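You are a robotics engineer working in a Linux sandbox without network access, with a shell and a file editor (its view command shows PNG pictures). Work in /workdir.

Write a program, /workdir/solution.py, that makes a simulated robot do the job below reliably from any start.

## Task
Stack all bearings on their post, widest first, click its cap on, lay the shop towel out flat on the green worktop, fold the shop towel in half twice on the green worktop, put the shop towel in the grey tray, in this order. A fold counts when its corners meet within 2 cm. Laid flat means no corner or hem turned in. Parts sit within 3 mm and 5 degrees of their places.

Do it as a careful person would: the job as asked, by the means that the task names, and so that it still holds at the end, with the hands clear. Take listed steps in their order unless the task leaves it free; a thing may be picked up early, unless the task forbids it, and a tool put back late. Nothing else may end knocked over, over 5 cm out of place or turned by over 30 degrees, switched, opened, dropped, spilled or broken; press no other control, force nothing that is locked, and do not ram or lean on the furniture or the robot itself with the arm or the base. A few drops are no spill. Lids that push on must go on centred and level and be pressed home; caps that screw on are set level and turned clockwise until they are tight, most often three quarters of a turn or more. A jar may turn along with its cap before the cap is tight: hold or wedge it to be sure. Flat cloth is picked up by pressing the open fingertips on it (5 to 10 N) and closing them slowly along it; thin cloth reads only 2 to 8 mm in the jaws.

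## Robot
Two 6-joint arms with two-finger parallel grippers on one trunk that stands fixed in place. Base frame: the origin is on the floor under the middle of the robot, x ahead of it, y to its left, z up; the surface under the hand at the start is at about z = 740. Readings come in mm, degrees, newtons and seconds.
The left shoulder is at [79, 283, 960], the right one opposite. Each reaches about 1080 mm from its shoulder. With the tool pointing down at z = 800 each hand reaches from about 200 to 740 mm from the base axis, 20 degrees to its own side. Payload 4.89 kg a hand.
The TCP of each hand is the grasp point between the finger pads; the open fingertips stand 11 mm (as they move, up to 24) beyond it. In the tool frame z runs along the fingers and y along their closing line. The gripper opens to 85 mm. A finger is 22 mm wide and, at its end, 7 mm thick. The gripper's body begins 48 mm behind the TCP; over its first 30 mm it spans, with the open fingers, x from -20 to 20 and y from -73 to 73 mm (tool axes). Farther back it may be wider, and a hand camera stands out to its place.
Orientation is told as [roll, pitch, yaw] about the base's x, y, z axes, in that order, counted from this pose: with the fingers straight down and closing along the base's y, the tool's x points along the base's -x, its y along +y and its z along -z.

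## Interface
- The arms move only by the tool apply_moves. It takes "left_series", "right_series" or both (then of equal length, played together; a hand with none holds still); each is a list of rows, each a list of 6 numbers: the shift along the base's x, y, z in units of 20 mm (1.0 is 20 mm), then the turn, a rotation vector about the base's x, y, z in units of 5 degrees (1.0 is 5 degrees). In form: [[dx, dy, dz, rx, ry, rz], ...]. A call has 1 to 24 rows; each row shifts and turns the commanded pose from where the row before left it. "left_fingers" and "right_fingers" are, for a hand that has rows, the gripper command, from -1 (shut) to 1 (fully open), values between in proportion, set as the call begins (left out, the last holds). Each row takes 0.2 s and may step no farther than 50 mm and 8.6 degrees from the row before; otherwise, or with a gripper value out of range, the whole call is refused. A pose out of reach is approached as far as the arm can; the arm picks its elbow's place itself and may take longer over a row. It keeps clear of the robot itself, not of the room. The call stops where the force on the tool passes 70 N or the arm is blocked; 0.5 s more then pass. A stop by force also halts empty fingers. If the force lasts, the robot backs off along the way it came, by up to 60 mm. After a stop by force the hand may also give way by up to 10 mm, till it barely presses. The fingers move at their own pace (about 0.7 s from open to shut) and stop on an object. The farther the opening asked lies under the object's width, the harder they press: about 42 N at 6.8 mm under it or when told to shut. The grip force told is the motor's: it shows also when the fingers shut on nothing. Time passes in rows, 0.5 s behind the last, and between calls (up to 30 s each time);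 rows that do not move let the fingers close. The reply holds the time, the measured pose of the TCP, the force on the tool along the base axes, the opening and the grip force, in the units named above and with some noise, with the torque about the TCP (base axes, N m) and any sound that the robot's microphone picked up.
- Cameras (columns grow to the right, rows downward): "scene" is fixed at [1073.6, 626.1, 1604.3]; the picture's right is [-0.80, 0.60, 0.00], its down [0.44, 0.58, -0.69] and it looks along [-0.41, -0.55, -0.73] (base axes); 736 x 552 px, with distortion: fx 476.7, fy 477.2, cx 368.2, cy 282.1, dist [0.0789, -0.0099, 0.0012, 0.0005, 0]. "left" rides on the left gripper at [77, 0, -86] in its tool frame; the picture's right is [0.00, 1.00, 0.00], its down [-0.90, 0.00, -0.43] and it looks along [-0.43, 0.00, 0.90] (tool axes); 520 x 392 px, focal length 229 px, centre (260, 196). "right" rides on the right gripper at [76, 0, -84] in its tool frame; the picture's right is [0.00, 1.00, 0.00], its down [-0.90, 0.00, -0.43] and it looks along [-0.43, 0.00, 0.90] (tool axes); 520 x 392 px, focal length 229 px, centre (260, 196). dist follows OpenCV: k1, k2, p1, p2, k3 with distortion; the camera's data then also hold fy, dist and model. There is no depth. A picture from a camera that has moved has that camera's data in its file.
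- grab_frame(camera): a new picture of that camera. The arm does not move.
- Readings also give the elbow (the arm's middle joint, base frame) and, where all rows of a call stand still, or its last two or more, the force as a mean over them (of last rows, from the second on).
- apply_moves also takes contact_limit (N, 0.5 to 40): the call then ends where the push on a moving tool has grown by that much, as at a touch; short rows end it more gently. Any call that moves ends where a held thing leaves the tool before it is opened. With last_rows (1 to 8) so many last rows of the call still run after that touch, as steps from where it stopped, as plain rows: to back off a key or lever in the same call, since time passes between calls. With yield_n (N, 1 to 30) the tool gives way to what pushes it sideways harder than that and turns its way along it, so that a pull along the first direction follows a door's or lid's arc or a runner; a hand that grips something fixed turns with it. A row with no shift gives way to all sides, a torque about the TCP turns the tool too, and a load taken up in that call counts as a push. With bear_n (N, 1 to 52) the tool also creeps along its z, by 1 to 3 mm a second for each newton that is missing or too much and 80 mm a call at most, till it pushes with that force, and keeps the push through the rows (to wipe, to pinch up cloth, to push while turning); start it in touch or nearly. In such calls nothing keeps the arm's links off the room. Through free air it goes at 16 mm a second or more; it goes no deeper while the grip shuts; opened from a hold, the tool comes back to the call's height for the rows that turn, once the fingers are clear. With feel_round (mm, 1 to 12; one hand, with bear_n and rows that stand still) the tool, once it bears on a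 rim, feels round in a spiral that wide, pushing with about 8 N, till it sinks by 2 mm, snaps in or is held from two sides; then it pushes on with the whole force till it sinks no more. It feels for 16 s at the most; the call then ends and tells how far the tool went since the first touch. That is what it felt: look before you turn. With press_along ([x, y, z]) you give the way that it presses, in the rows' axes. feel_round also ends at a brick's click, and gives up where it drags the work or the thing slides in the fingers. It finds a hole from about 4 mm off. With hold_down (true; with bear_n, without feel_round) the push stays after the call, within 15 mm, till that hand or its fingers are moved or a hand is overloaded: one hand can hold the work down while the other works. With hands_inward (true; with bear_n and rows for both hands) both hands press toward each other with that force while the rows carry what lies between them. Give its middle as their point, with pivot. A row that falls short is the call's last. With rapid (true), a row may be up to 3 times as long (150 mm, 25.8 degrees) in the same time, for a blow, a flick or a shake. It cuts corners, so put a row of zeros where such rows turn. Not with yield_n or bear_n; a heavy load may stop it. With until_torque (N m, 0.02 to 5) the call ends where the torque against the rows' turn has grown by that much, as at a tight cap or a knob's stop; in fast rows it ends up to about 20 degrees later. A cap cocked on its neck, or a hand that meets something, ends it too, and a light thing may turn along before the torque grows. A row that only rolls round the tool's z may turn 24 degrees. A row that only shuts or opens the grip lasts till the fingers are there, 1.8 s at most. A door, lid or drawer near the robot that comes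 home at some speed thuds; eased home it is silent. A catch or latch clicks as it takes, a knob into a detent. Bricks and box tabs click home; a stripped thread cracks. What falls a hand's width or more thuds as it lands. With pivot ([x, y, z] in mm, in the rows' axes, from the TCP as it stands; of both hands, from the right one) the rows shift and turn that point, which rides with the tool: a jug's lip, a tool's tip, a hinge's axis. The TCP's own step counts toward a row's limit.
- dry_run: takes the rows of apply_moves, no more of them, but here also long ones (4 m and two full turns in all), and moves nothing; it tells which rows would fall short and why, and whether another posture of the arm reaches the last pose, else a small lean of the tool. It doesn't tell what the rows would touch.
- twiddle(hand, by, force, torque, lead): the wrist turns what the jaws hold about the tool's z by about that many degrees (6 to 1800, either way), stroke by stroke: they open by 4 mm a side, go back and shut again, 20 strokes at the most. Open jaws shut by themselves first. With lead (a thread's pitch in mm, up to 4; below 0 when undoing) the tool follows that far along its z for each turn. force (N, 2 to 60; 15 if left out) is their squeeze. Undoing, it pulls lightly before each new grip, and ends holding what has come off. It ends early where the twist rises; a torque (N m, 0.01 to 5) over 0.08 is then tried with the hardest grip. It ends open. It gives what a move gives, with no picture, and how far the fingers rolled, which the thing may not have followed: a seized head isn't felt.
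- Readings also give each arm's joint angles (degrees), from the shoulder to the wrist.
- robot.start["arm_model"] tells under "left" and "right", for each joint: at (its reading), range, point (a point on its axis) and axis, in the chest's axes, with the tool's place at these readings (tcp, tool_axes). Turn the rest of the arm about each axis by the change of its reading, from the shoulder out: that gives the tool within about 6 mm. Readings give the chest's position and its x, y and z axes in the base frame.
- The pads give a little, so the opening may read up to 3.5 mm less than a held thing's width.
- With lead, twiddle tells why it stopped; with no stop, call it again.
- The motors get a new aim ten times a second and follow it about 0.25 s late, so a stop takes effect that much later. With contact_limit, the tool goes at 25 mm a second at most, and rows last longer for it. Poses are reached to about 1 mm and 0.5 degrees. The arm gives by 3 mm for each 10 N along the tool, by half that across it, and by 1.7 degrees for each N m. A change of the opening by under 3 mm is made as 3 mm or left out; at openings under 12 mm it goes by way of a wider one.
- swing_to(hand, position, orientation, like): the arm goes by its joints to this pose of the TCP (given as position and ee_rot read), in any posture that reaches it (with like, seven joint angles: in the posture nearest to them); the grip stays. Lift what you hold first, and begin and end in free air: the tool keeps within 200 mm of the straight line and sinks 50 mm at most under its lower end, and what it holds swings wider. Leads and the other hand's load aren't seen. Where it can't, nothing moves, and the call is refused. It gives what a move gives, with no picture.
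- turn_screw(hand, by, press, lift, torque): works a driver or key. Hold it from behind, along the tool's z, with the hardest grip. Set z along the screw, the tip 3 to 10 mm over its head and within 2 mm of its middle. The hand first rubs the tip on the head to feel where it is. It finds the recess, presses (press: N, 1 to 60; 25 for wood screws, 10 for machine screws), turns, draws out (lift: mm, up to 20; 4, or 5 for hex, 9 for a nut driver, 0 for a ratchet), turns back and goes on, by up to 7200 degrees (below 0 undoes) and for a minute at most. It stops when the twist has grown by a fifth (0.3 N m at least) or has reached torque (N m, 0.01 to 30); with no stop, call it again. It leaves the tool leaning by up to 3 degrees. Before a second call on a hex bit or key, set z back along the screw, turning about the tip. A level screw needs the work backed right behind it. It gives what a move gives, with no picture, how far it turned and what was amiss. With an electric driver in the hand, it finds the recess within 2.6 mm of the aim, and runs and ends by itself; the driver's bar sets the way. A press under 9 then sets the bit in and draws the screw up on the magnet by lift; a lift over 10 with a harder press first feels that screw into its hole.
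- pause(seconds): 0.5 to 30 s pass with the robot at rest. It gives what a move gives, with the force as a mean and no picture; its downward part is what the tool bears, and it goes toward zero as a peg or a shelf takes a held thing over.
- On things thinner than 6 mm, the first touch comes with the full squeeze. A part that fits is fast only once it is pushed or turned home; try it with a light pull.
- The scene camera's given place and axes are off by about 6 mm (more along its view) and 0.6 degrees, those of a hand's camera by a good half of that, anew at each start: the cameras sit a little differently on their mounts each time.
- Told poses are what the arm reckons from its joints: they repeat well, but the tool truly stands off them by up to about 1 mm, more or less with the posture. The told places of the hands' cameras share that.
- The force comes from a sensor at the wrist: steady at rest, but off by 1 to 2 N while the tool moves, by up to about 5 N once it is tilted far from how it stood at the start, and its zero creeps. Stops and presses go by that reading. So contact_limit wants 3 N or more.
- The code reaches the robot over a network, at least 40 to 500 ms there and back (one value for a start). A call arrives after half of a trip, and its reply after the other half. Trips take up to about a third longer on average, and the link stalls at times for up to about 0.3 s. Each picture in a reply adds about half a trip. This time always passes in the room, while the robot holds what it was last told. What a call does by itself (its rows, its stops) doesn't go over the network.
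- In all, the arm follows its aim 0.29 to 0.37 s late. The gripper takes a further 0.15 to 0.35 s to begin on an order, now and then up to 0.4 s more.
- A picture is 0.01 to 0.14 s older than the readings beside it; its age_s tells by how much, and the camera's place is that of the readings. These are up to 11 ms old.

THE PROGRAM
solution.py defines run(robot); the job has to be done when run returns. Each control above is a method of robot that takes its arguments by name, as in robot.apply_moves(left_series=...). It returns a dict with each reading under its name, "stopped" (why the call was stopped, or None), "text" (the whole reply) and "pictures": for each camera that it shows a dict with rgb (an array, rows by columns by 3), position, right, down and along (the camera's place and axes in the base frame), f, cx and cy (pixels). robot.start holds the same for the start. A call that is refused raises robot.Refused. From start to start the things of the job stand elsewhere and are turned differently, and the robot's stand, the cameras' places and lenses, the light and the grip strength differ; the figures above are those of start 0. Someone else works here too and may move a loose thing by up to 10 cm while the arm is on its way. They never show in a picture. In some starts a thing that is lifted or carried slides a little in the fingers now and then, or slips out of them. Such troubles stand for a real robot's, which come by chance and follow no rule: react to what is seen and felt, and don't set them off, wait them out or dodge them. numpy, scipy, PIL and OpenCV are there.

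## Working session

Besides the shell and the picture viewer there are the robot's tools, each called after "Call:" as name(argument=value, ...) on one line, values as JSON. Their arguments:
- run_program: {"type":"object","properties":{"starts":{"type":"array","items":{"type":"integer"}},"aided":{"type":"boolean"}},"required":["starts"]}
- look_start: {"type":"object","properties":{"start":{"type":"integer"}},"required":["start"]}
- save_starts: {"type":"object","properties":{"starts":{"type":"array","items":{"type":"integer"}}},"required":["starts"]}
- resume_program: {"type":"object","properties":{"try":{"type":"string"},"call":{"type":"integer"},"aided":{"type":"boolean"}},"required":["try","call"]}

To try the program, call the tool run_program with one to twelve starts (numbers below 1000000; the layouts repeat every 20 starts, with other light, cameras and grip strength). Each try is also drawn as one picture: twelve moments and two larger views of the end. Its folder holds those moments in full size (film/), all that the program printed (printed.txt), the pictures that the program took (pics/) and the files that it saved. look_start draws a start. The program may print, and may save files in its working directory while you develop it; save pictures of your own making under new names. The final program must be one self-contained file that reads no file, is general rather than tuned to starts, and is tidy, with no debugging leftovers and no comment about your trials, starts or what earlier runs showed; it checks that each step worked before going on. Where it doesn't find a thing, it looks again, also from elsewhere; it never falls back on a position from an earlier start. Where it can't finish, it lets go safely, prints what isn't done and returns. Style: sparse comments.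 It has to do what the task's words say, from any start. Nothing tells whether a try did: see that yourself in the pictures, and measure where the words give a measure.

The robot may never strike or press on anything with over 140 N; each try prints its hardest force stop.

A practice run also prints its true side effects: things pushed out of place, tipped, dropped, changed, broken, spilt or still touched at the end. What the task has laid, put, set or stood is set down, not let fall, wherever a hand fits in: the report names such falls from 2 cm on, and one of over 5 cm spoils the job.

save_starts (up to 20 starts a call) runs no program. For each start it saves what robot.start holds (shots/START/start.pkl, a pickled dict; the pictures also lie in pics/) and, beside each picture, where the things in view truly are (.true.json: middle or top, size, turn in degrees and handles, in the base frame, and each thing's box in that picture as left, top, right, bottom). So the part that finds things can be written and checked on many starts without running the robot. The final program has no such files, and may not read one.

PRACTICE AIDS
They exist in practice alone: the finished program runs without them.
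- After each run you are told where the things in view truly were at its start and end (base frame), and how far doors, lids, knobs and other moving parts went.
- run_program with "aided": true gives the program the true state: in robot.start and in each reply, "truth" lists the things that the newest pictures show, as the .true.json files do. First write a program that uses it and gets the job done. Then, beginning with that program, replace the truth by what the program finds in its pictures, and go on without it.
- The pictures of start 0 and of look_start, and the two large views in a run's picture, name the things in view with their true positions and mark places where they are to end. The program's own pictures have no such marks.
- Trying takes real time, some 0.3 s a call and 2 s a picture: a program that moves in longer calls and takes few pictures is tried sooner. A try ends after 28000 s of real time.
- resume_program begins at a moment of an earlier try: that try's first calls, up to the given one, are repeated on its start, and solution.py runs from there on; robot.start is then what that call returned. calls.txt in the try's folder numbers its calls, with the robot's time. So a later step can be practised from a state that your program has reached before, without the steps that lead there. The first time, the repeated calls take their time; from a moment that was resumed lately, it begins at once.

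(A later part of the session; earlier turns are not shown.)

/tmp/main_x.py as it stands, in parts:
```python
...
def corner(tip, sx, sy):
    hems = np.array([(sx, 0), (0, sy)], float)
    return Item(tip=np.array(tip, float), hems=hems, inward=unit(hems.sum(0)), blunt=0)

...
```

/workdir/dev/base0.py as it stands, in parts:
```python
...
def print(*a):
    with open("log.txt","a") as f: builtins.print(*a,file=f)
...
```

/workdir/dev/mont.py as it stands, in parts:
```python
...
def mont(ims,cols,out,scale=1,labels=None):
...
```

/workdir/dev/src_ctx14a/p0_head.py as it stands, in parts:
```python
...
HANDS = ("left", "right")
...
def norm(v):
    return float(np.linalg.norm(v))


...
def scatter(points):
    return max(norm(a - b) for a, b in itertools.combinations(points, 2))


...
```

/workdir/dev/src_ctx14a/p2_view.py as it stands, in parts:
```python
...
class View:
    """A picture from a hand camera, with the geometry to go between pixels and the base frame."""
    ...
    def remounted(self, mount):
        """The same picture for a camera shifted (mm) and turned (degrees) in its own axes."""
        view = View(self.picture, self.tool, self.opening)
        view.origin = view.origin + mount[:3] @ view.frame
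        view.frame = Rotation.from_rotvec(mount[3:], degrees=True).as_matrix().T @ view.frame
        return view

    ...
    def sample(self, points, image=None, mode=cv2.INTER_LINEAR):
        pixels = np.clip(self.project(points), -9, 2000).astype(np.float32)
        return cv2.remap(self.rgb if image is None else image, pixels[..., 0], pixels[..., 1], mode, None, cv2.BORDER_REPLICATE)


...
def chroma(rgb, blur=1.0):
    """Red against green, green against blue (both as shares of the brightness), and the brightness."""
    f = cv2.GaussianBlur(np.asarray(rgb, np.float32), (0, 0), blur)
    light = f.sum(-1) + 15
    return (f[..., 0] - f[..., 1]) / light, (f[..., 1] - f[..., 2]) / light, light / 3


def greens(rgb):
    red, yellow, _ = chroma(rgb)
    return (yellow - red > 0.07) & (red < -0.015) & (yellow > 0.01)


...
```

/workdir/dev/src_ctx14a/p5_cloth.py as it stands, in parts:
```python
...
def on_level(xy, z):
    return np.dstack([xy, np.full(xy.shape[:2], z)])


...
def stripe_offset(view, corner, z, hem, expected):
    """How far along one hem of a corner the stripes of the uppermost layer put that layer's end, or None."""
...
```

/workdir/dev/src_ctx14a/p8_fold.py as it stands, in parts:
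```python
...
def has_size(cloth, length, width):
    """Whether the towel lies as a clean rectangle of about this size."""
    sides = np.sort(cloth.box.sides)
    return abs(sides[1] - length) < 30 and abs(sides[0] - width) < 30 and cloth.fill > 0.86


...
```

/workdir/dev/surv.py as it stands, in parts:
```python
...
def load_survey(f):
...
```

```bash
cd /workdir && for s in 75 79 82 77 78 81; do echo == $s; grep -E "^(FLAT|UNFIN|survey|spread|slide|iron|   flat|   taut)" runs/036_start$s/log.txt | awk '/^FLAT/{print;exit}{print}' | sed 's/array//g' | cut -c1-170; done
```

```text
== 75
survey 0 16.8 0.26 0.74 [125. 213. 242. 198.] [14.8  0.  27.9 10. ] [ 631.4 -207.7] -31.46 38.62
spread [(([ 713., -134.]), 1, 1.0), (([ 655., -336.]), None, 0.17)] [16. 16.] False
   taut 296.0 ['left', 'right']
survey 1 57.8 0.93 0.95 [392. 397. 369. 372.] [10.7  2.2 21.6 16.6] [ 650.5 -212.7] 4.65 -7.78
slide [ 650.5 -212.7] [ 650.5 -182.7] [ 625.  -182.3] -4.65 45.14
survey 2 75.3 0.91 0.93 [394. 394. 367. 353.] [ 1.7  2.8 20.1 10.2] [ 637.9 -182.5] 3.81 13.48
   flat? False True False
spread [(([444.,  -9.]), 0, 1.0), (([ 485., -375.]), 1, 1.0)] [ 94. -95.] True
   taut 350.6 ['left', 'right']
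survey 3 118.5 0.94 0.94 [399. 366. 380. 396.] [ 3.5 22.   0.  16.5] [ 636.7 -173.2] -0.78 -3.37
spread [(([475., -12.]), None, 0.1), (([ 450., -355.]), 0, 1.0)] [ 52. -92.] True
   taut 328.8 ['left', 'right']
survey 4 162.8 0.96 0.96 [405. 387. 389. 363.] [18.7  7.1 15.8  0. ] [ 646.5 -165.8] 0.0 -10.64
spread [(([735.,   5.]), None, -0.01), (([ 813., -350.]), 0, 0.6)] [-12. -12.] False
   taut 352.8 ['left', 'right']
survey 5 206.4 0.89 0.83 [381. 387. 446. 373.] [6.3 0.  inf 1.3] [ 691.3 -134.9] -11.07 -57.54
spread [(([ 482., -290.]), 1, 0.8), (([ 816., -368.]), 0, 0.6)] [   9. -180.] True
   taut 316.44 ['left', 'right']
survey 6 255.9 0.93 0.94 [392. 400. 385. 359.] [13.4  5.6 19.4 14.2] [ 650.7 -217.2] 4.38 -8.6
spread [(([454., -50.]), 0, 1.0), (([806., -38.]), None, 0.02)] [-92. -92.] False
   taut 331.57 ['left', 'right']
survey 7 299.4 0.96 0.96 [386. 392. 397. 384.] [ 8.9  9.5  3.7 26.5] [ 637.1 -198.8] 3.62 -1.68
slide [ 637.1 -198.8] [ 637.1 -183.8] [ 625.  -182.3] -3.62 33.94
survey 8 318.1 0.93 0.95 [386. 389. 389. 363.] [ 9.2  6.7  4.  19.3] [ 636.3 -186.8] 2.1 6.7
   flat? False True False
spread [(([811.,   1.]), 0, 1.0), (([462., -24.]), None, 0.18)] [187.  26.] True
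   taut 335.71 ['left', 'right']
UNFINISHED Traceback (most recent call last):
== 79
survey 0 18.1 0.27 0.74 [ 88. 223. 203. 258.] [23.7 13.7 16.4 15.6] [ 721.  -184.6] 1.8 86.24
spread alone right [820. -81.] False
   taut 0.0 ['right']
survey 1 63.3 0.42 0.67 [228. 463. 227. 385.] [ 3.3 26.1 16.3  inf] [ 577.1 -191.6] -17.01 -12.0
spread [(([430., -50.]), None, 0.08), (([ 796., -159.]), 1, 0.6)] [-73. -73.] False
   taut 408.8 ['left', 'right']
survey 2 113.3 0.68 0.73 [384. 358. 417. 345.] [ 0.   9.1  inf 10.3] [ 740.3 -111.1] -21.86 -65.09
spread [(([ 538., -206.]), None, 0.22), (([ 818., -345.]), 1, 0.6)] [ 26. -64.] True
   taut 288.03 ['left', 'right']
survey 3 159.3 0.63 0.79 [359. 348. 359. 346.] [inf 3.5 2.9 7.7] [ 641.7 -136.5] 2.78 21.94
spread [(([793.,  38.]), 0, 0.73), (([474.,  18.]), 1, 1.0)] [183.  -8.] True
   taut 310.04 ['left', 'right']
survey 4 202.5 0.9 0.94 [389. 375. 362. 395.] [ 3.7 24.6  7.7 15.7] [ 636.3 -132.6] -3.14 5.86
spread [(([474.,  27.]), None, 0.07), (([ 445., -302.]), 0, 1.0)] [ 43. -92.] True
   taut 322.9 ['left', 'right']
survey 5 245.2 0.91 0.95 [401. 362. 395. 358.] [16.9  0.   7.4  0. ] [ 632.2 -120.4] -3.86 -19.44
spread [(([476.,  82.]), 1, 0.62), (([ 460., -264.]), None, 0.08)] [ 93. -18.] True
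   taut 341.6 ['left', 'right']
survey 6 287.0 0.97 0.97 [399. 390. 396. 385.] [ 7.7 23.5  3.4 10.8] [ 645.2 -174.1] 2.17 -6.59
slide [ 645.2 -174.1] [ 645.2 -144.1] [ 625.  -148.4] -2.17 36.23
survey 7 306.2 0.93 0.95 [392. 372. 395. 368.] [ 3.4 22.1  4.3 11.4] [ 632.5 -147.9] 0.0 18.88
iron (([824. ,  55.1]), 4) (([ 819.2, -339.5]), 11)
iron (([ 451.3, -349.5]), 3) (([452.3,  42.7]), 22)
survey 8 362.9 0.94 0.96 [399. 387. 394. 386.] [ 4.9 28.9  6.   0. ] [ 615.2 -131.9] 0.89 6.94
   flat? False True 36.0
spread [(([ 439., -312.]), 0, 0.86), (([ 796., -308.]), 1, 1.0)] [  -1. -181.] True
   taut 348.14 ['left', 'right']
UNFINISHED Traceback (most recent call last):
== 82
survey 0 15.5 0.25 0.8 [174. 181. 237. 208.] [ 5.2 15.3  0.7 42.6] [ 595.7 -122.4] -18.43 87.18
spread [(([719., -59.]), 1, 0.76), (([ 643., -217.]), None, 0.07)] [25. 25.] False
   taut 266.3 ['left', 'right']
survey 1 55.9 0.77 0.91 [318. 400. 350. 397.] [ 6.5  3.2 12.7 50.9] [ 644.6 -111.9] 3.31 25.84
spread [(([449.,  23.]), 0, 1.0), (([ 476., -272.]), 1, 0.57)] [  86. -114.] True
   taut 289.51 ['left', 'right']
survey 2 93.0 0.84 0.88 [392. 395. 338. 346.] [ 8.1 11.2  8.   4.8] [ 640.5 -104.8] 0.0 15.9
spread [(([459.,  74.]), 1, 0.81), (([ 499., -284.]), 0, 0.94)] [  98. -144.] True
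   taut 0.0 []
survey 3 108.9 0.84 0.88 [393. 393. 338. 345.] [7.9 9.2 7.2 4.5] [ 640.5 -104.3] 0.0 15.92
spread [(([460.,  76.]), 1, 0.82), (([ 499., -284.]), 0, 0.92)] [ 105. -144.] True
   taut 0.0 []
survey 4 124.7 0.84 0.88 [392. 394. 338. 346.] [ 7.6 10.2  7.1  5.2] [ 640.  -104.3] 0.0 15.92
spread [(([460.,  76.]), 1, 0.78), (([ 499., -284.]), 0, 0.92)] [ 106. -144.] True
   taut 0.0 []
survey 5 138.7 0.84 0.87 [392. 394. 338. 346.] [ 7.8 11.   7.5  4.7] [ 640.5 -104.3] 0.0 15.92
spread [(([461.,  75.]), 1, 0.7), (([ 499., -284.]), 0, 0.9)] [ 107. -144.] True
   taut 0.0 []
survey 6 152.8 0.84 0.87 [391. 395. 338. 344.] [ 7.1 10.9  7.9  4.2] [ 640.5 -104.3] 0.0 16.1
spread [(([822.,  62.]), 0, 1.0), (([ 813., -234.]), None, 0.17)] [2. 2.] False
   taut 293.6 ['left', 'right']
UNFINISHED Traceback (most recent call last):
== 77
survey 0 14.1 0.29 0.77 [130. 258. 217. 205.] [ 0.   5.2 27.5  7.5] [ 560.1 -250.7] 11.61 24.44
spread [(([ 647., -127.]), 1, 1.0), (([ 640., -284.]), None, 0.02)] [2. 2.] False
   taut 230.8 ['left', 'right']
survey 1 53.5 0.74 0.9 [324. 397. 294. 380.] [14.1  3.1 23.6  9. ] [ 629.3 -189.4] -1.41 48.98
spread [(([450., -38.]), 0, 1.0), (([ 453., -336.]), 1, 0.61)] [  91. -118.] True
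   taut 294.1 ['left', 'right']
survey 2 89.7 0.83 0.93 [369. 377. 364. 353.] [21.2 20.4  7.2 12.3] [ 647.4 -184.7] 1.44 17.39
spread [(([478., -52.]), None, 0.06), (([ 819., -337.]), None, 0.29)] [ 71. -50.] True
   taut 462.3 ['left', 'right']
survey 3 134.0 0.45 0.51 [403. 361. 386. 466.] [  8.8  24.9   inf 101.9] [ 803.1 -176.8] -42.72 92.18
spread [(([ 563., -194.]), 0, 0.69), (([ 825., -393.]), None, 0.27)] [  44. -177.] True
   taut 328.81 ['left', 'right']
survey 4 181.3 0.76 0.85 [309. 401. 361. 369.] [7.5 7.6 5.6 inf] [ 675.4 -219.3] 12.32 0.55
spread [(([820., -18.]), 0, 1.0), (([ 463., -100.]), 1, 1.0)] [171.  -8.] True
   taut 362.5 ['left', 'right']
survey 5 222.0 0.97 0.97 [380. 393. 399. 394.] [0.  9.1 4.6 7. ] [ 626.6 -173.8] -2.01 0.71
iron (([832.4,  18.7]), 5) (([ 818.4, -379.6]), 7)
iron (([439.8,  16.2]), 9)
survey 6 269.6 0.96 0.97 [388. 396. 399. 394.] [ 1.4 13.7  7.9  6.3] [ 606.6 -154.7] -0.69 -17.43
   flat? False False 36.0
spread [(([ 421., -329.]), 0, 0.96), (([ 785., -336.]), 1, 0.82)] [   2. -179.] True
   taut 339.95 ['left', 'right']
survey 7 309.7 0.97 0.97 [395. 384. 399. 399.] [ 5.6  7.2  5.7 21.9] [ 633.9 -181.7] 0.76 1.3
iron (([824.9,  21. ]), 6) (([ 835.6, -377.4]), 22)
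iron
survey 8 337.7 0.98 0.98 [398. 384. 396. 399.] [6.5 6.1 2.2 3.5] [ 633.7 -181.5] 0.97 1.36
   flat? True True 43.0
FLAT 337.7 1798231700.11
== 78
survey 0 14.7 0.25 0.74 [ 90. 227. 194. 185.] [0.  0.  5.3 5.4] [ 505.  -248.8] 0.0 -8.02
spread [(([ 604., -151.]), 1, 1.0), (([ 528., -338.]), None, 0.08)] [22. 22.] False
   taut 306.6 ['left', 'right']
survey 1 54.2 0.78 0.89 [325. 397. 326. 341.] [ 3.9  3.8 11.9  4.9] [ 659.2 -171.8] 8.53 0.06
spread [(([812.,   3.]), 1, 0.6), (([454., -41.]), 0, 1.0)] [197.  -9.] True
   taut 345.95 ['left', 'right']
survey 2 98.6 0.97 0.96 [393. 392. 398. 392.] [ 1.9  2.5 22.7  7.2] [ 635.8 -127.5] -2.68 -7.09
slide [ 635.8 -127.5] [ 635.8 -142.5] [ 625.  -138.3] 2.68 55.88
survey 3 115.8 0.96 0.98 [393. 386. 397. 387.] [ 2.   5.1 24.1  5.5] [ 631.  -139.8] 0.0 13.77
iron (([824.4,  55.3]), 24) (([ 823.7, -341.3]), 6)
iron
survey 4 144.3 0.96 0.94 [394. 387. 396. 387.] [1.5 5.6 6.6 4.9] [ 631.1 -131.9] -0.16 -2.18
   flat? True False 46.0
spread [(([ 453., -319.]), 0, 0.96), (([ 810., -322.]), 1, 0.86)] [   1. -180.] True
   taut 356.1 ['left', 'right']
survey 5 190.2 0.97 0.97 [396. 397. 389. 392.] [11.5  3.4  9.   6.3] [ 634.8 -150.5] 3.37 -6.04
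slide [ 634.8 -150.5] [ 625.  -138.3] [ 625.  -138.3] -3.37 40.55
survey 6 206.4 0.96 0.97 [397. 394. 393. 382.] [10.4  3.9  9.   5.6] [ 627.4 -139.3] 2.9 6.03
iron (([813.7,  64.3]), 9) (([ 830.1, -328.7]), 6)
iron (([ 448.7, -349.7]), 10)
survey 7 255.2 0.96 0.98 [395. 394. 393. 382.] [7.2 3.5 1.2 3.8] [ 626.6 -138.8] 2.59 7.62
   flat? False True 46.0
spread [(([438.,  33.]), 1, 0.9), (([ 465., -328.]), 0, 0.79)] [ 86. -95.] True
   taut 349.9 ['left', 'right']
survey 8 296.4 0.97 0.98 [397. 395. 395. 391.] [ 2.6  2.3  6.8 19.7] [ 636.3 -149.1] 0.86 1.97
iron (([832.8,  52.6]), 7) (([ 833. , -342.3]), 20)
iron
survey 9 325.3 0.98 0.99 [396. 395. 394. 395.] [2.8 2.8 6.4 7.8] [ 636.7 -148.3] 1.04 2.01
   flat? True True 44.0
FLAT 325.3 1798231553.1
== 81
survey 0 13.4 0.28 0.72 [ 74. 232. 182. 255.] [17.6 11.1 13.2  3.7] [ 590.9 -235.4] 6.73 95.01
spread [(([ 686., -123.]), 1, 1.0), (([ 494., -191.]), None, 0.11)] [166. -41.] True
   taut 318.2 ['left', 'right']
survey 1 58.0 0.46 0.68 [316. 344. 320. 262.] [0.  1.5 8.  inf] [ 769.8 -254.3] 39.0 61.76
spread [(([797., -48.]), 1, 0.6), (([ 556., -237.]), 0, 1.0)] [152. -39.] True
   taut 312.2 ['left', 'right']
survey 2 97.5 0.8 0.92 [320. 369. 350. 382.] [ 3.7  2.4  0.  11. ] [ 646.9 -211.9] -0.52 52.22
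spread [(([479., -88.]), None, 0.17), (([ 467., -372.]), 1, 1.0)] [ 78. -89.] True
   taut 0.0 ['left']
survey 3 149.4 0.36 0.62 [ 38. 509. 164. 427.] [41.5 47.7  inf 10. ] [ 571.2 -181. ] -1.2 5.0
spread [(([474., -89.]), 1, 0.81), (([ 767., -191.]), None, 0.14)] [-71. -71.] False
   taut 336.6 ['left', 'right']
survey 4 186.6 0.87 0.9 [387. 397. 366. 312.] [ 0.   3.6 18.9 15.2] [ 663.1 -227.2] 9.06 0.83
spread [(([808., -40.]), 1, 0.6), (([455., -74.]), 0, 1.0)] [200. -10.] True
   taut 337.24 ['left', 'right']
survey 5 226.3 0.96 0.94 [388. 389. 394. 384.] [23.   1.4 13.2  3.8] [ 634.4 -188.9] -2.3 6.78
iron (([836.7,  -8.8]), 13) (([ 816.3, -402.6]), 4)
iron (([ 433. , -381.9]), 23)
survey 6 274.4 0.97 0.94 [387. 395. 396. 386.] [23.6  1.7 10.1  5.6] [ 634.  -188.9] -2.54 7.77
   flat? False True 43.0
spread [(([819., -25.]), 0, 0.71), (([461., -10.]), 1, 0.95)] [182.   3.] True
   taut 346.69 ['left', 'right']
survey 7 322.4 0.97 0.94 [396. 398. 391. 394.] [23.1  4.8 17.4  1. ] [ 632.2 -188.4] 0.31 6.78
iron (([830.9,   0.6]), 17) (([ 832.7, -390.6]), 1)
iron (([ 439., -395.]), 23) (([433. ,   0.6]), 5)
survey 8 371.6 0.97 0.94 [397. 397. 391. 393.] [5.9 5.7 9.2 0. ] [ 632.5 -188.2] 0.49 6.78
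   flat? True True 46.0
FLAT 371.6 1798231882.93
```

```bash
cd /workdir && cat dev/mont.py | head -20; python dev/mont.py 6 0.42 runs/036_start75/cloth_0[0-8].jpg runs/036_start79/cloth_0[0-8].jpg
```

```text
import sys,cv2,numpy as np,os
def mont(ims,cols,out,scale=1,labels=None):
    ims=[cv2.resize(i,None,fx=scale,fy=scale,interpolation=cv2.INTER_CUBIC if scale>1 else cv2.INTER_AREA) for i in ims]
    h=max(i.shape[0] for i in ims); w=max(i.shape[1] for i in ims)
    rows=(len(ims)+cols-1)//cols
    M=np.zeros((rows*h,cols*w,3),np.uint8)
    for k,i in enumerate(ims):
        if i.ndim==2: i=cv2.cvtColor(i,cv2.COLOR_GRAY2BGR)
        i=i.copy()
        if labels: cv2.putText(i,labels[k],(4,16),0,0.5,(0,255,255),1,cv2.LINE_AA)
        M[k//cols*h:k//cols*h+i.shape[0],k%cols*w:k%cols*w+i.shape[1]]=i
    cv2.imwrite(out,M)
if __name__=='__main__':
    cols=int(sys.argv[1]); sc=float(sys.argv[2]); fs=sys.argv[3:]
    mont([cv2.imread(f) for f in fs],cols,'/workdir/pics/m.png',sc,[os.path.basename(f)[:-4] for f in fs])
```

View /workdir/pics/m.png

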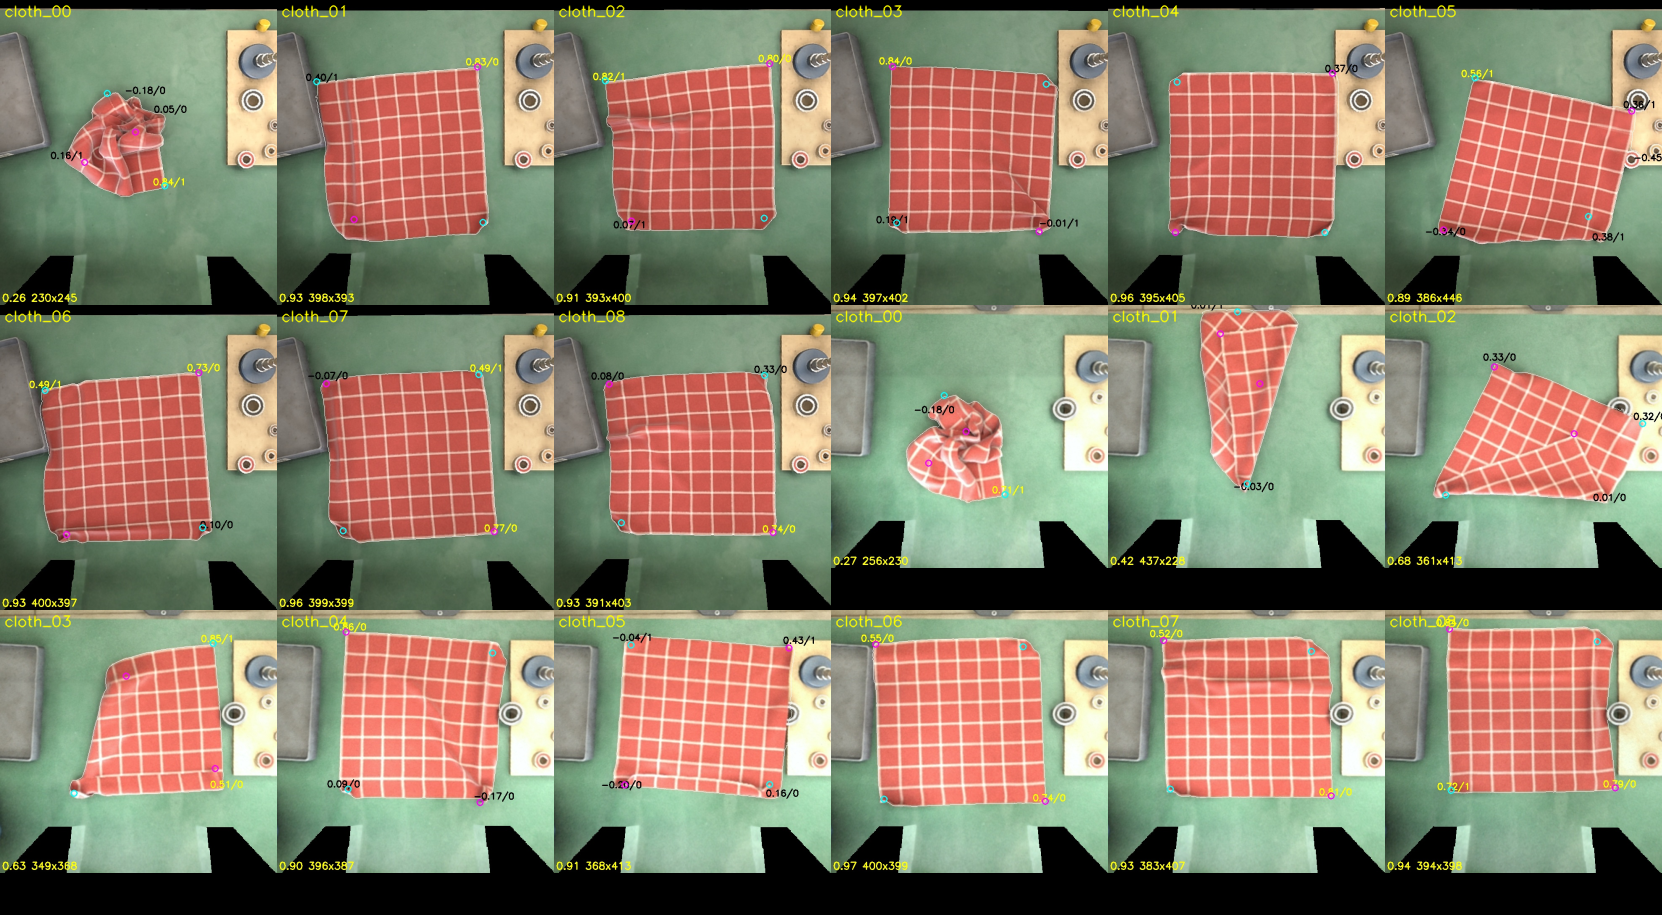

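```bash
cd /workdir && cat dev/load.py dev/surv.py; ls runs/036_start86; cat > dev/t_left.py <<'E'
import sys, glob, pickle
exec(open('dev/load.py').read())
def lies_on(view, corner, z):
    steps = np.arange(4.0, 30)
    points = on_level(corner.tip + steps[:, None, None] * corner.hems[0] + steps[:, None] * corner.hems[1], z)
    red, yellow, _ = chroma(view.sample(points))
    seen = view.sample(points, view.free) > 250
    return seen.mean(), ((red > 0.03) & seen).sum() / max(seen.sum(), 1), (greens(view.sample(points)) & seen).sum() / max(seen.sum(), 1)
for f in sorted(glob.glob('runs/036_start*/lifted_*.pkl')):
    o, T = pickle.load(open(f, 'rb'))
    out = []
    for h, (p, tool, op) in zip(HANDS, o['views']):
        v = View(p, tool, op).remounted(o['mount'][h])
        out.append(np.round(np.array(lies_on(v, o['movers'][h], o['z'])) * 100))
    print(f[5:], *out)
E
python dev/t_left.py
```

```text
import glob,sys,os,re
sys.path.insert(0,'/workdir/dev')
from mont import mont
exec(open('/workdir/dev/dbg.py').read())
def dbg(*a): print(*[round(float(x), 2) if isinstance(x, (float, _np.floating)) else x for x in a])
exec(''.join(open(f).read() for f in sorted(glob.glob('/workdir/src/p*.py'))))
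def gains(run):
    d,T=pickle.load(open(run+'/overview_00.pkl','rb'))
    return {h:View(*d['views'][k]).balance() for k,h in enumerate(HANDS)}
def bal(v,g):
    return ({**v[0],'rgb':np.clip(v[0]['rgb']*g+0.5,0,255).astype('uint8')},v[1],v[2])
exec(open('/workdir/dev/load.py').read())
def load_survey(f):
    o, T = pickle.load(open(f, 'rb'))
    views = []
    for p, tool, op in o['views']:
        h = 'right' if abs(tool[1] - o['spot'][1]) < 1e9 else 'left'
        views.append((p, tool, op))
    # the camera is told by its offset in the tool frame; fall back on the nearer arm
    out = []
    for k, (p, tool, op) in enumerate(views):
        h = 'left' if (tool[1] > o['spot'][1] + 60) else 'right'
        out.append(View(p, tool, op).remounted(o['mount'][h]))
    x, y = o['spot']
    return Cloth(Plan(out, (o['front'] - 20, y - 330), (x + 380, y + 330), o['z'])), T['shop towel'], out, o
calls.txt
cloth_00.jpg
cloth_01.jpg
cloth_02.jpg
cloth_03.jpg
cloth_04.jpg
cloth_05.jpg
cloth_06.jpg
cloth_07.jpg
cloth_08.jpg
cloth_09.jpg
corners_00.pkl
corners_01.pkl
corners_02.pkl
corners_03.pkl
film
film.png
ironed_00.pkl
ironed_01.pkl
ironed_02.pkl
ironed_03.pkl
landed_00.pkl
landed_01.pkl
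landed_02.pkl
landed_03.pkl
landed_04.pkl
landed_05.pkl
landed_06.pkl
landed_07.pkl
lifted_00.pkl
lifted_01.pkl
log.txt
overview_00.pkl
pics
pinched_00.pkl
pinched_01.pkl
printed.txt
solution.py
survey_00.pkl
survey_01.pkl
survey_02.pkl
survey_03.pkl
survey_04.pkl
survey_05.pkl
survey_06.pkl
survey_07.pkl
survey_08.pkl
survey_09.pkl
036_start76/lifted_00.pkl [100.   0. 100.] [100.   0. 100.]
036_start76/lifted_01.pkl [100.   0. 100.] [100.   0. 100.]
036_start77/lifted_00.pkl [100.   0. 100.] [100.   0. 100.]
036_start77/lifted_01.pkl [100.   0. 100.] [100.   0. 100.]
036_start78/lifted_00.pkl [100.   0. 100.] [100.   0. 100.]
036_start78/lifted_01.pkl [100.   0. 100.] [100.   0. 100.]
036_start80/lifted_00.pkl [100.   0. 100.] [100.   0. 100.]
036_start80/lifted_01.pkl [100.   0. 100.] [100.   0. 100.]
036_start81/lifted_00.pkl [100.   0. 100.] [100.   0. 100.]
036_start81/lifted_01.pkl [100.   0. 100.] [100.   0. 100.]
036_start83/lifted_00.pkl [100.   0. 100.] [100.   0. 100.]
036_start83/lifted_01.pkl [100.  25.  70.] [100.   0. 100.]
036_start84/lifted_00.pkl [100.   0. 100.] [100.   0. 100.]
036_start85/lifted_00.pkl [100.   0. 100.] [100.   0. 100.]
036_start85/lifted_01.pkl [100.   0. 100.] [100.   0. 100.]
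036_start86/lifted_00.pkl [100.   0. 100.] [100.   0. 100.]
036_start86/lifted_01.pkl [100.   0. 100.] [100.   0. 100.]
```

```bash
cd /workdir && cat > dev/t_left2.py <<'E'
import sys, glob, pickle
exec(open('dev/load.py').read())
ims, labs = [], []
for f in sorted(glob.glob('runs/036_start*/lifted_*.pkl')):
    o, T = pickle.load(open(f, 'rb'))
    for h, (p, tool, op) in zip(HANDS, o['views']):
        v = View(p, tool, op).remounted(o['mount'][h])
        c = o['movers'][h]
        steps = np.arange(-20.0, 110)
        points = on_level(c.tip + steps[:, None, None] * c.hems[0] + steps[:, None] * c.hems[1], o['z'])
        im = v.sample(points) * (0.4 + 0.6 * (v.sample(points, v.free) > 250))[..., None]
        im = im.astype('uint8')[..., ::-1].copy()
        for k in (20, 60, 100): im[k, ::3] = 255; im[::3, k] = 255
        ims.append(im); labs.append(f[14:16] + f[-6:-4] + h[0])
mont(ims, 9, 'pics/m.png', 1.5, labs)
E
python dev/t_left2.py
```

```text
(no output)
```

View /workdir/pics/m.png

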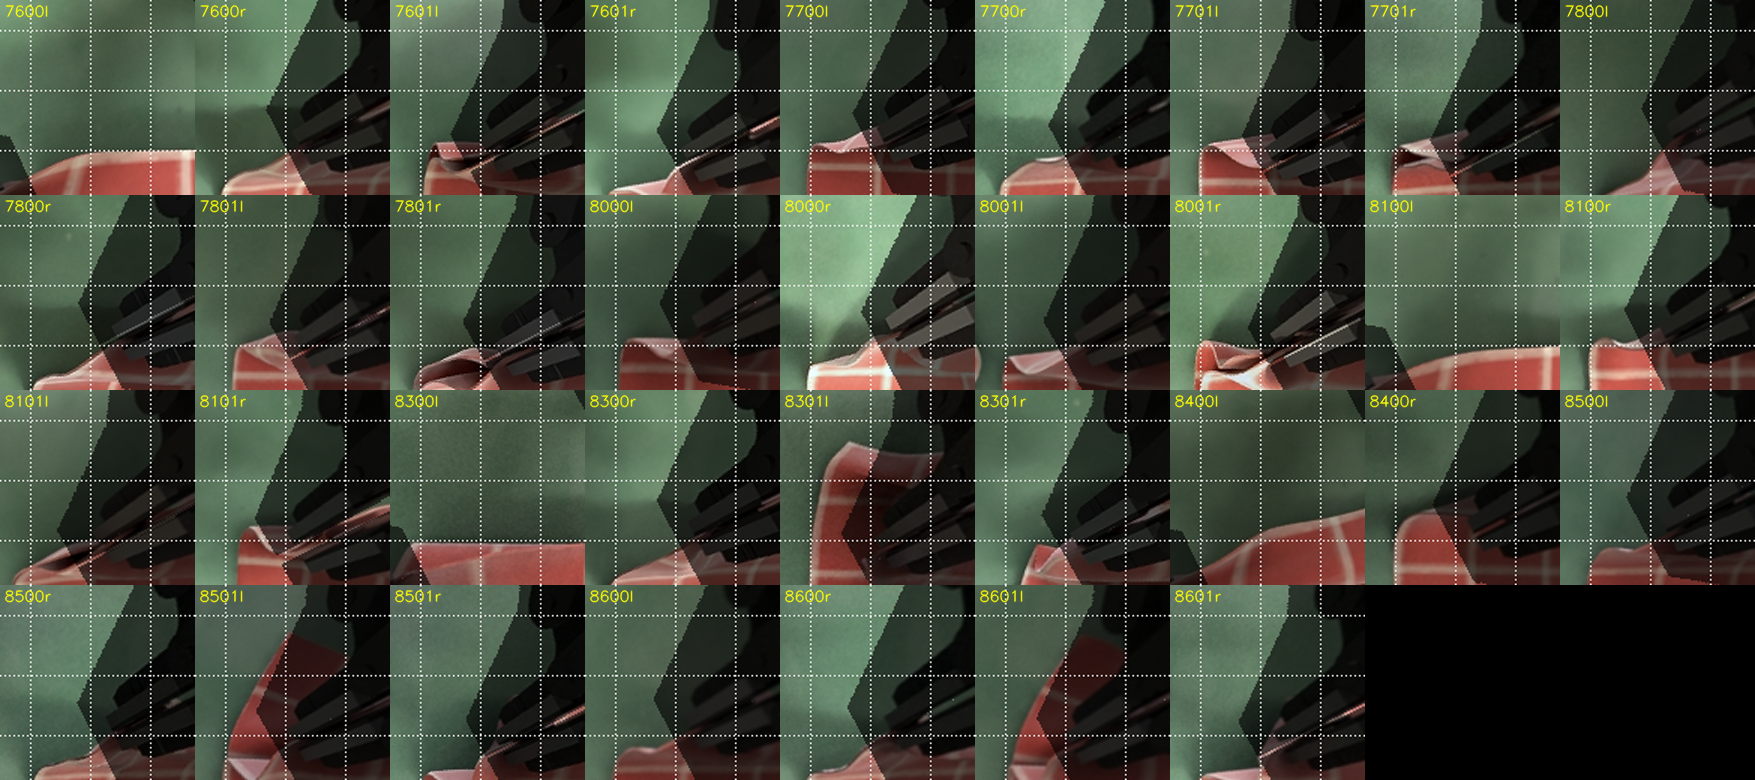

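```bash
cd /workdir && cat > dev/t_meet.py <<'E'
import sys, glob, pickle
exec(open('dev/surv.py').read())
for f in sorted(sum((glob.glob(f'runs/{r}_start*/survey_*.pkl') for r in sys.argv[1:]), [])):
    o, T = pickle.load(open(f, 'rb'))
    if o['z'] < 746 - 0.5 or 'shop towel' not in T: continue
    c, t, views, o = load_survey(f)
    if not c.found or not has_size(c, 200, 200): continue
    C = np.array(t['own_corners'])
    if scatter(C) > 120: continue
    k = min(c.frame, key=lambda k: norm(k.tip - C.mean(0)[:2]))
    loc = (C[:, :2] - k.tip) @ k.hems.T
    ends = [[stripe_offset(v, k, o['z'], h, 8) for v in views[:2]] for h in (0, 1)]
    print(f[5:-4], 'gap %2.0f %2.0f' % (scatter(C), scatter(C[:, :2])), 'box', c.box.sides.round(), 'blunt %2.0f' % k.blunt, '| h0', np.sort(loc[:, 0]).round(), ends[0], '| h1', np.sort(loc[:, 1]).round(), ends[1])
E
python dev/t_meet.py 035 036
```

```text
035_start65/survey_08 gap 37 32 box [208. 213.] blunt  4 | h0 [ 6. 14. 21. 28.] [np.float64(17.0), np.float64(10.0)] | h1 [ 3. 11. 14. 27.] [np.float64(2.0), np.float64(-2.0)]
035_start65/survey_09 gap 44 40 box [209. 201.] blunt  4 | h0 [ 1.  9. 11. 36.] [np.float64(8.0), np.float64(9.0)] | h1 [ 1.  9. 16. 21.] [np.float64(7.0), np.float64(7.0)]
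035_start65/survey_10 gap 44 40 box [215. 212.] blunt 11 | h0 [ 2. 13. 15. 30.] [np.float64(6.0), np.float64(6.0)] | h1 [ 5.  9. 14. 42.] [np.float64(29.0), np.float64(29.0)]
035_start68/survey_06 gap 32 29 box [209. 206.] blunt  6 | h0 [ 7. 12. 15. 26.] [np.float64(13.0), np.float64(8.0)] | h1 [ 5.  9. 13. 28.] [np.float64(6.0), np.float64(0.0)]
035_start68/survey_07 gap 33 31 box [207. 208.] blunt  4 | h0 [-1.  3.  6. 22.] [np.float64(1.0), np.float64(1.0)] | h1 [ 1.  6. 11. 20.] [np.float64(7.0), np.float64(7.0)]
035_start68/survey_08 gap 32 25 box [210. 209.] blunt  8 | h0 [ 5.  6.  8. 26.] [np.float64(3.0), np.float64(4.0)] | h1 [ 7. 10. 13. 25.] [np.float64(11.0), np.float64(11.0)]
035_start70/survey_09 gap 30 27 box [208. 194.] blunt 10 | h0 [16. 17. 31. 38.] [np.float64(16.0), np.float64(14.0)] | h1 [ 1.  4. 10. 19.] [np.float64(0.0), np.float64(4.0)]
035_start70/survey_10 gap 32 29 box [204. 208.] blunt  1 | h0 [13. 14. 28. 37.] [np.float64(16.0), np.float64(16.0)] | h1 [ 2.  5. 11. 18.] [np.float64(1.0), np.float64(1.0)]
035_start70/survey_11 gap 30 30 box [220. 210.] blunt  6 | h0 [ 9. 19. 22. 37.] [np.float64(18.0), np.float64(17.0)] | h1 [ 8.  8. 10. 23.] [np.float64(8.0), np.float64(8.0)]
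035_start73/survey_07 gap 36 34 box [212. 214.] blunt 10 | h0 [ 9. 11. 28. 34.] [np.float64(29.0), np.float64(22.0)] | h1 [ 6.  6. 15. 30.] [np.float64(13.0), np.float64(15.0)]
035_start73/survey_08 gap 44 42 box [203. 202.] blunt  8 | h0 [-0.  4. 20. 22.] [np.float64(18.0), np.float64(17.0)] | h1 [ 4.  6. 13. 42.] [np.float64(28.0), np.float64(27.0)]
035_start73/survey_09 gap 45 42 box [214. 209.] blunt 12 | h0 [ 5.  5. 24. 30.] [np.float64(22.0), np.float64(23.0)] | h1 [12. 13. 17. 48.] [np.float64(31.0), np.float64(32.0)]
035_start74/survey_07 gap 28 25 box [209. 212.] blunt  7 | h0 [ 5. 10. 18. 24.] [np.float64(21.0), np.float64(13.0)] | h1 [ 4.  6. 15. 23.] [np.float64(-10.0), np.float64(9.0)]
035_start74/survey_08 gap 27 22 box [203. 202.] blunt  9 | h0 [-0.  4. 13. 21.] [np.float64(13.0), np.float64(13.0)] | h1 [ 6.  8. 11. 16.] [np.float64(0.0), np.float64(0.0)]
035_start74/survey_09 gap 29 24 box [209. 212.] blunt  8 | h0 [ 5.  9. 17. 25.] [np.float64(18.0), np.float64(19.0)] | h1 [-0.  4. 13. 20.] [np.float64(6.0), np.float64(5.0)]
036_start76/survey_06 gap 12  7 box [205. 199.] blunt  2 | h0 [3. 6. 6. 8.] [np.float64(2.0), np.float64(7.0)] | h1 [-1.  1.  1.  6.] [np.float64(1.0), np.float64(3.0)]
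036_start76/survey_07 gap 13  9 box [201. 200.] blunt  2 | h0 [-0.  1.  1.  1.] [np.float64(0.0), np.float64(-2.0)] | h1 [ 0.  3.  4. 10.] [np.float64(6.0), np.float64(7.0)]
036_start76/survey_08 gap 18 14 box [217. 208.] blunt 12 | h0 [ 7. 10. 18. 19.] [np.float64(15.0), np.float64(13.0)] | h1 [ 7.  7.  8. 17.] [np.float64(13.0), np.float64(13.0)]
036_start77/survey_11 gap 24 23 box [204. 206.] blunt 11 | h0 [ 1.  3. 15. 22.] [np.float64(5.0), np.float64(8.0)] | h1 [ 2.  6. 11. 15.] [np.float64(10.0), None]
036_start77/survey_12 gap 40 40 box [203. 208.] blunt 13 | h0 [-3.  5. 15. 22.] [np.float64(-2.0), np.float64(-3.0)] | h1 [ 3.  7. 15. 34.] [np.float64(26.0), np.float64(27.0)]
036_start77/survey_13 gap 40 40 box [207. 204.] blunt 13 | h0 [-2.  6. 17. 24.] [np.float64(-1.0), np.float64(-2.0)] | h1 [ 1.  5. 13. 31.] [np.float64(23.0), np.float64(24.0)]
036_start77/survey_14 gap 47 45 box [209. 229.] blunt 27 | h0 [ 9. 15. 31. 35.] [np.float64(5.0), np.float64(4.0)] | h1 [14. 15. 35. 48.] [np.float64(-9.0), np.float64(-8.0)]
036_start78/survey_12 gap 20 20 box [201. 204.] blunt  9 | h0 [-0.  9. 16. 18.] [np.float64(11.0), np.float64(12.0)] | h1 [-2.  3.  5. 11.] [np.float64(0.0), np.float64(0.0)]
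036_start78/survey_13 gap 21 21 box [201. 203.] blunt 10 | h0 [-0.  2. 16. 19.] [np.float64(5.0), np.float64(5.0)] | h1 [0. 1. 8. 9.] [np.float64(8.0), np.float64(8.0)]
036_start78/survey_14 gap 25 25 box [209. 217.] blunt 13 | h0 [ 5. 12. 21. 24.] [np.float64(13.0), np.float64(12.0)] | h1 [ 1.  2. 12. 18.] [np.float64(14.0), np.float64(14.0)]
036_start80/survey_06 gap 26 26 box [210. 204.] blunt  4 | h0 [-1. 16. 19. 25.] [np.float64(17.0), np.float64(18.0)] | h1 [-2. -1.  1.  6.] [np.float64(0.0), np.float64(-2.0)]
036_start80/survey_07 gap 26 26 box [209. 205.] blunt  5 | h0 [-2. 15. 18. 24.] [np.float64(15.0), np.float64(15.0)] | h1 [-2.  0.  1.  8.] [np.float64(1.0), np.float64(1.0)]
036_start80/survey_08 gap 29 28 box [214. 214.] blunt 11 | h0 [ 1. 20. 22. 27.] [np.float64(18.0), np.float64(18.0)] | h1 [-5. -3.  9. 12.] [np.float64(6.0), np.float64(7.0)]
036_start81/survey_11 gap 17 12 box [200. 204.] blunt  7 | h0 [-1.  3.  4. 10.] [np.float64(-4.0), np.float64(-2.0)] | h1 [ 7.  7. 11. 16.] [np.float64(5.0), np.float64(5.0)]
036_start81/survey_12 gap 14  9 box [206. 202.] blunt  5 | h0 [ 6.  7.  8. 15.] [np.float64(2.0), np.float64(2.0)] | h1 [2. 4. 5. 9.] [np.float64(-2.0), np.float64(-2.0)]
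036_start81/survey_13 gap 15  6 box [212. 211.] blunt 10 | h0 [ 9. 11. 14. 14.] [np.float64(7.0), np.float64(6.0)] | h1 [2. 5. 6. 7.] [np.float64(3.0), np.float64(4.0)]
036_start83/survey_10 gap 37 37 box [202. 205.] blunt  7 | h0 [ 2. 12. 14. 39.] [np.float64(31.0), np.float64(24.0)] | h1 [ 0.  2.  8. 10.] [np.float64(10.0), np.float64(9.0)]
036_start83/survey_11 gap 40 40 box [204. 206.] blunt  6 | h0 [ 3. 14. 15. 43.] [np.float64(-16.0), np.float64(-14.0)] | h1 [-2.  0.  5.  6.] [np.float64(8.0), np.float64(9.0)]
036_start83/survey_12 gap 38 36 box [205. 219.] blunt 15 | h0 [11. 21. 22. 46.] [np.float64(-13.0), np.float64(-12.0)] | h1 [13. 15. 15. 23.] [np.float64(13.0), np.float64(11.0)]
036_start86/survey_06 gap 89 85 box [200. 204.] blunt  7 | h0 [ 6.  7.  8. 90.] [np.float64(-3.0), None] | h1 [-0.  1.  7. 18.] [np.float64(7.0), np.float64(2.0)]
036_start86/survey_07 gap 95 91 box [204. 201.] blunt  5 | h0 [-1. -0.  6. 20.] [np.float64(7.0), np.float64(7.0)] | h1 [ 5.  6.  7. 94.] [np.float64(-3.0), np.float64(-3.0)]
036_start86/survey_08 gap 97 93 box [203. 201.] blunt  4 | h0 [-2. -1.  4. 21.] [np.float64(6.0), np.float64(5.0)] | h1 [ 5.  6.  7. 96.] [np.float64(-3.0), np.float64(-2.0)]
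036_start86/survey_09 gap 47 46 box [219. 210.] blunt 17 | h0 [11. 13. 21. 29.] [np.float64(11.0), np.float64(17.0)] | h1 [12. 14. 16. 58.] [np.float64(6.0), np.float64(6.0)]
```

```bash
cd /workdir && awk '/^QUARTER/{p=1} p{print}' runs/036_start77/log.txt | cut -c1-230 | head -24; python dev/mont.py 4 0.6 runs/036_start77/cloth_1[1-4].jpg
```

```text
QUARTER True 515.3
      mv 518.7 7 {'r': 85}  |l [ 430.   470.2 1049.8    0.2    0.2    0. ] F[ 0.2 -0.8 -0.1] o85.0/0 |r [ 495.8 -545.9 1060.3    0.1   14.7   -0.3] F[-0.1  0.2 -0.2] o85.0/0 
   tray [ 455.2 -546.3  103.7] 19.92 [ 454.1 -545.9] 19.93 [ 454.1 -545.9] 19.93 False
slide [502.6 -99.8] [ 572.6 -211.2] [ 572.6 -211.2] -156.73 6.58
      mv 522.0 7 {'r': 85}  |r [502.2 -99.9 905.3  -0.1   0.3  87.5] F[0.2 0.  0.7] o85.0/0 
      mv 525.2 8   |r [ 502.5 -100.4  755.3    0.1   -0.5   87.4] F[0.6 0.1 2. ] o85.0/0 
      mv 526.8 4  {'bear_n': 4} |r [ 502.7 -100.1  754.8    0.1   -0.5   87.4] F[0.6 0.2 3.8] o85.0/0 
      mv 532.3 44  {'bear_n': 4} |r [ 572.8 -211.4  754.5    0.    -0.1   14.5] F[ 0.5 -1.2  5.1] o85.4/1 
      mv 537.0 44  {'bear_n': 4} |r [ 572.8 -211.7  754.7    0.2    0.1  -69.7] F[ 0.3 -0.3  4. ] o85.0/0 
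      mv 538.7 4   |r [ 572.3 -211.4  903.6   -0.1    0.2  -69.8] F[ 0.4 -0.4  0.7] o85.0/0 
      mv 540.5 5 {'l': 85, 'r': 85}  |l [ 430.1  470.2 1049.9   -0.1   -0.1   -0. ] F[-0.7 -0.7 -0.1] o85.0/0 |r [ 502.9 -211.7 1089.2   -0.1    7.9    0.3] F[-0.1  0.2 -0.1] o85.0/0 
      mv 542.1 4 {'l': 85, 'r': 85}  |l [ 429.9  470.4 1050.    -0.1   -0.2   -0. ] F[ 0.1  0.3 -0.2] o85.0/0 |r [ 760.  -210.4 1070.4    0.1    5.5   -0. ] F[ 0.2 -0.3  1.2] o85.0/0 
   tray [ 455.2 -546.3  103.7] 20.4 [ 455.2 -547.1] 20.44 [ 455.2 -547.1] 20.44 False
   TRUE survey [[603, -85, 741], [571, -78, 741], [563, -80, 742], [584, -77, 751]] 0.27 766.0
survey 12 542.1 0.25 0.95 [199. 196. 205. 203.] [ 2.2  3.3 13.3  6.7] [ 571.6 -204.7] 39.74 37.56
GAPS lined [ 8. 16. 23. 23. 33. 40.] 0.27
slide [ 571.6 -204.7] [ 572.6 -211.2] [ 572.6 -211.2] -14.62 0.33
      mv 544.6 4 {'r': 85}  |r [ 571.1 -205.2  905.3    0.1   -0.5   16. ] F[ 0.  -0.7  1. ] o85.0/0 
      mv 546.9 8   |r [ 572.3 -204.9  755.5    0.2    0.    16. ] F[ 0.4 -0.5  0.5] o85.0/0 
      mv 548.5 4  {'bear_n': 4} |r [ 572.4 -205.   754.8    0.1   -0.1   16. ] F[-0.5 -0.6  3.5] o85.0/0 
      mv 551.0 9  {'bear_n': 4} |r [ 572.9 -211.2  754.8    0.     0.     2. ] F[0.3 0.3 3.6] o85.0/0 
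      mv 552.5 4   |r [ 572.  -211.5  903.7    0.     0.     2. ] F[-0.2 -0.7  0.4] o85.0/0 
      mv 553.9 3 {'l': 85, 'r': 85}  |l [ 430.   469.3 1049.6    0.2    0.3   -0. ] F[-0.3 -0.5  0.1] o85.0/0 |r [ 503.  -211.2 1088.9   -0.2    7.9   -0.2] F[ 0.4 -0.7 -0.2] o85.0/0 
      mv 555.6 4 {'l': 85, 'r': 85}  |l [ 430.1  470.3 1050.2   -0.1   -0.2   -0. ] F[ 0.1 -0.5 -0.2] o85.0/0 |r [ 759.4 -210.3 1070.3    0.1    5.6   -0.1] F[ 0.3 -0.4  0.4] o85.0/0 
```

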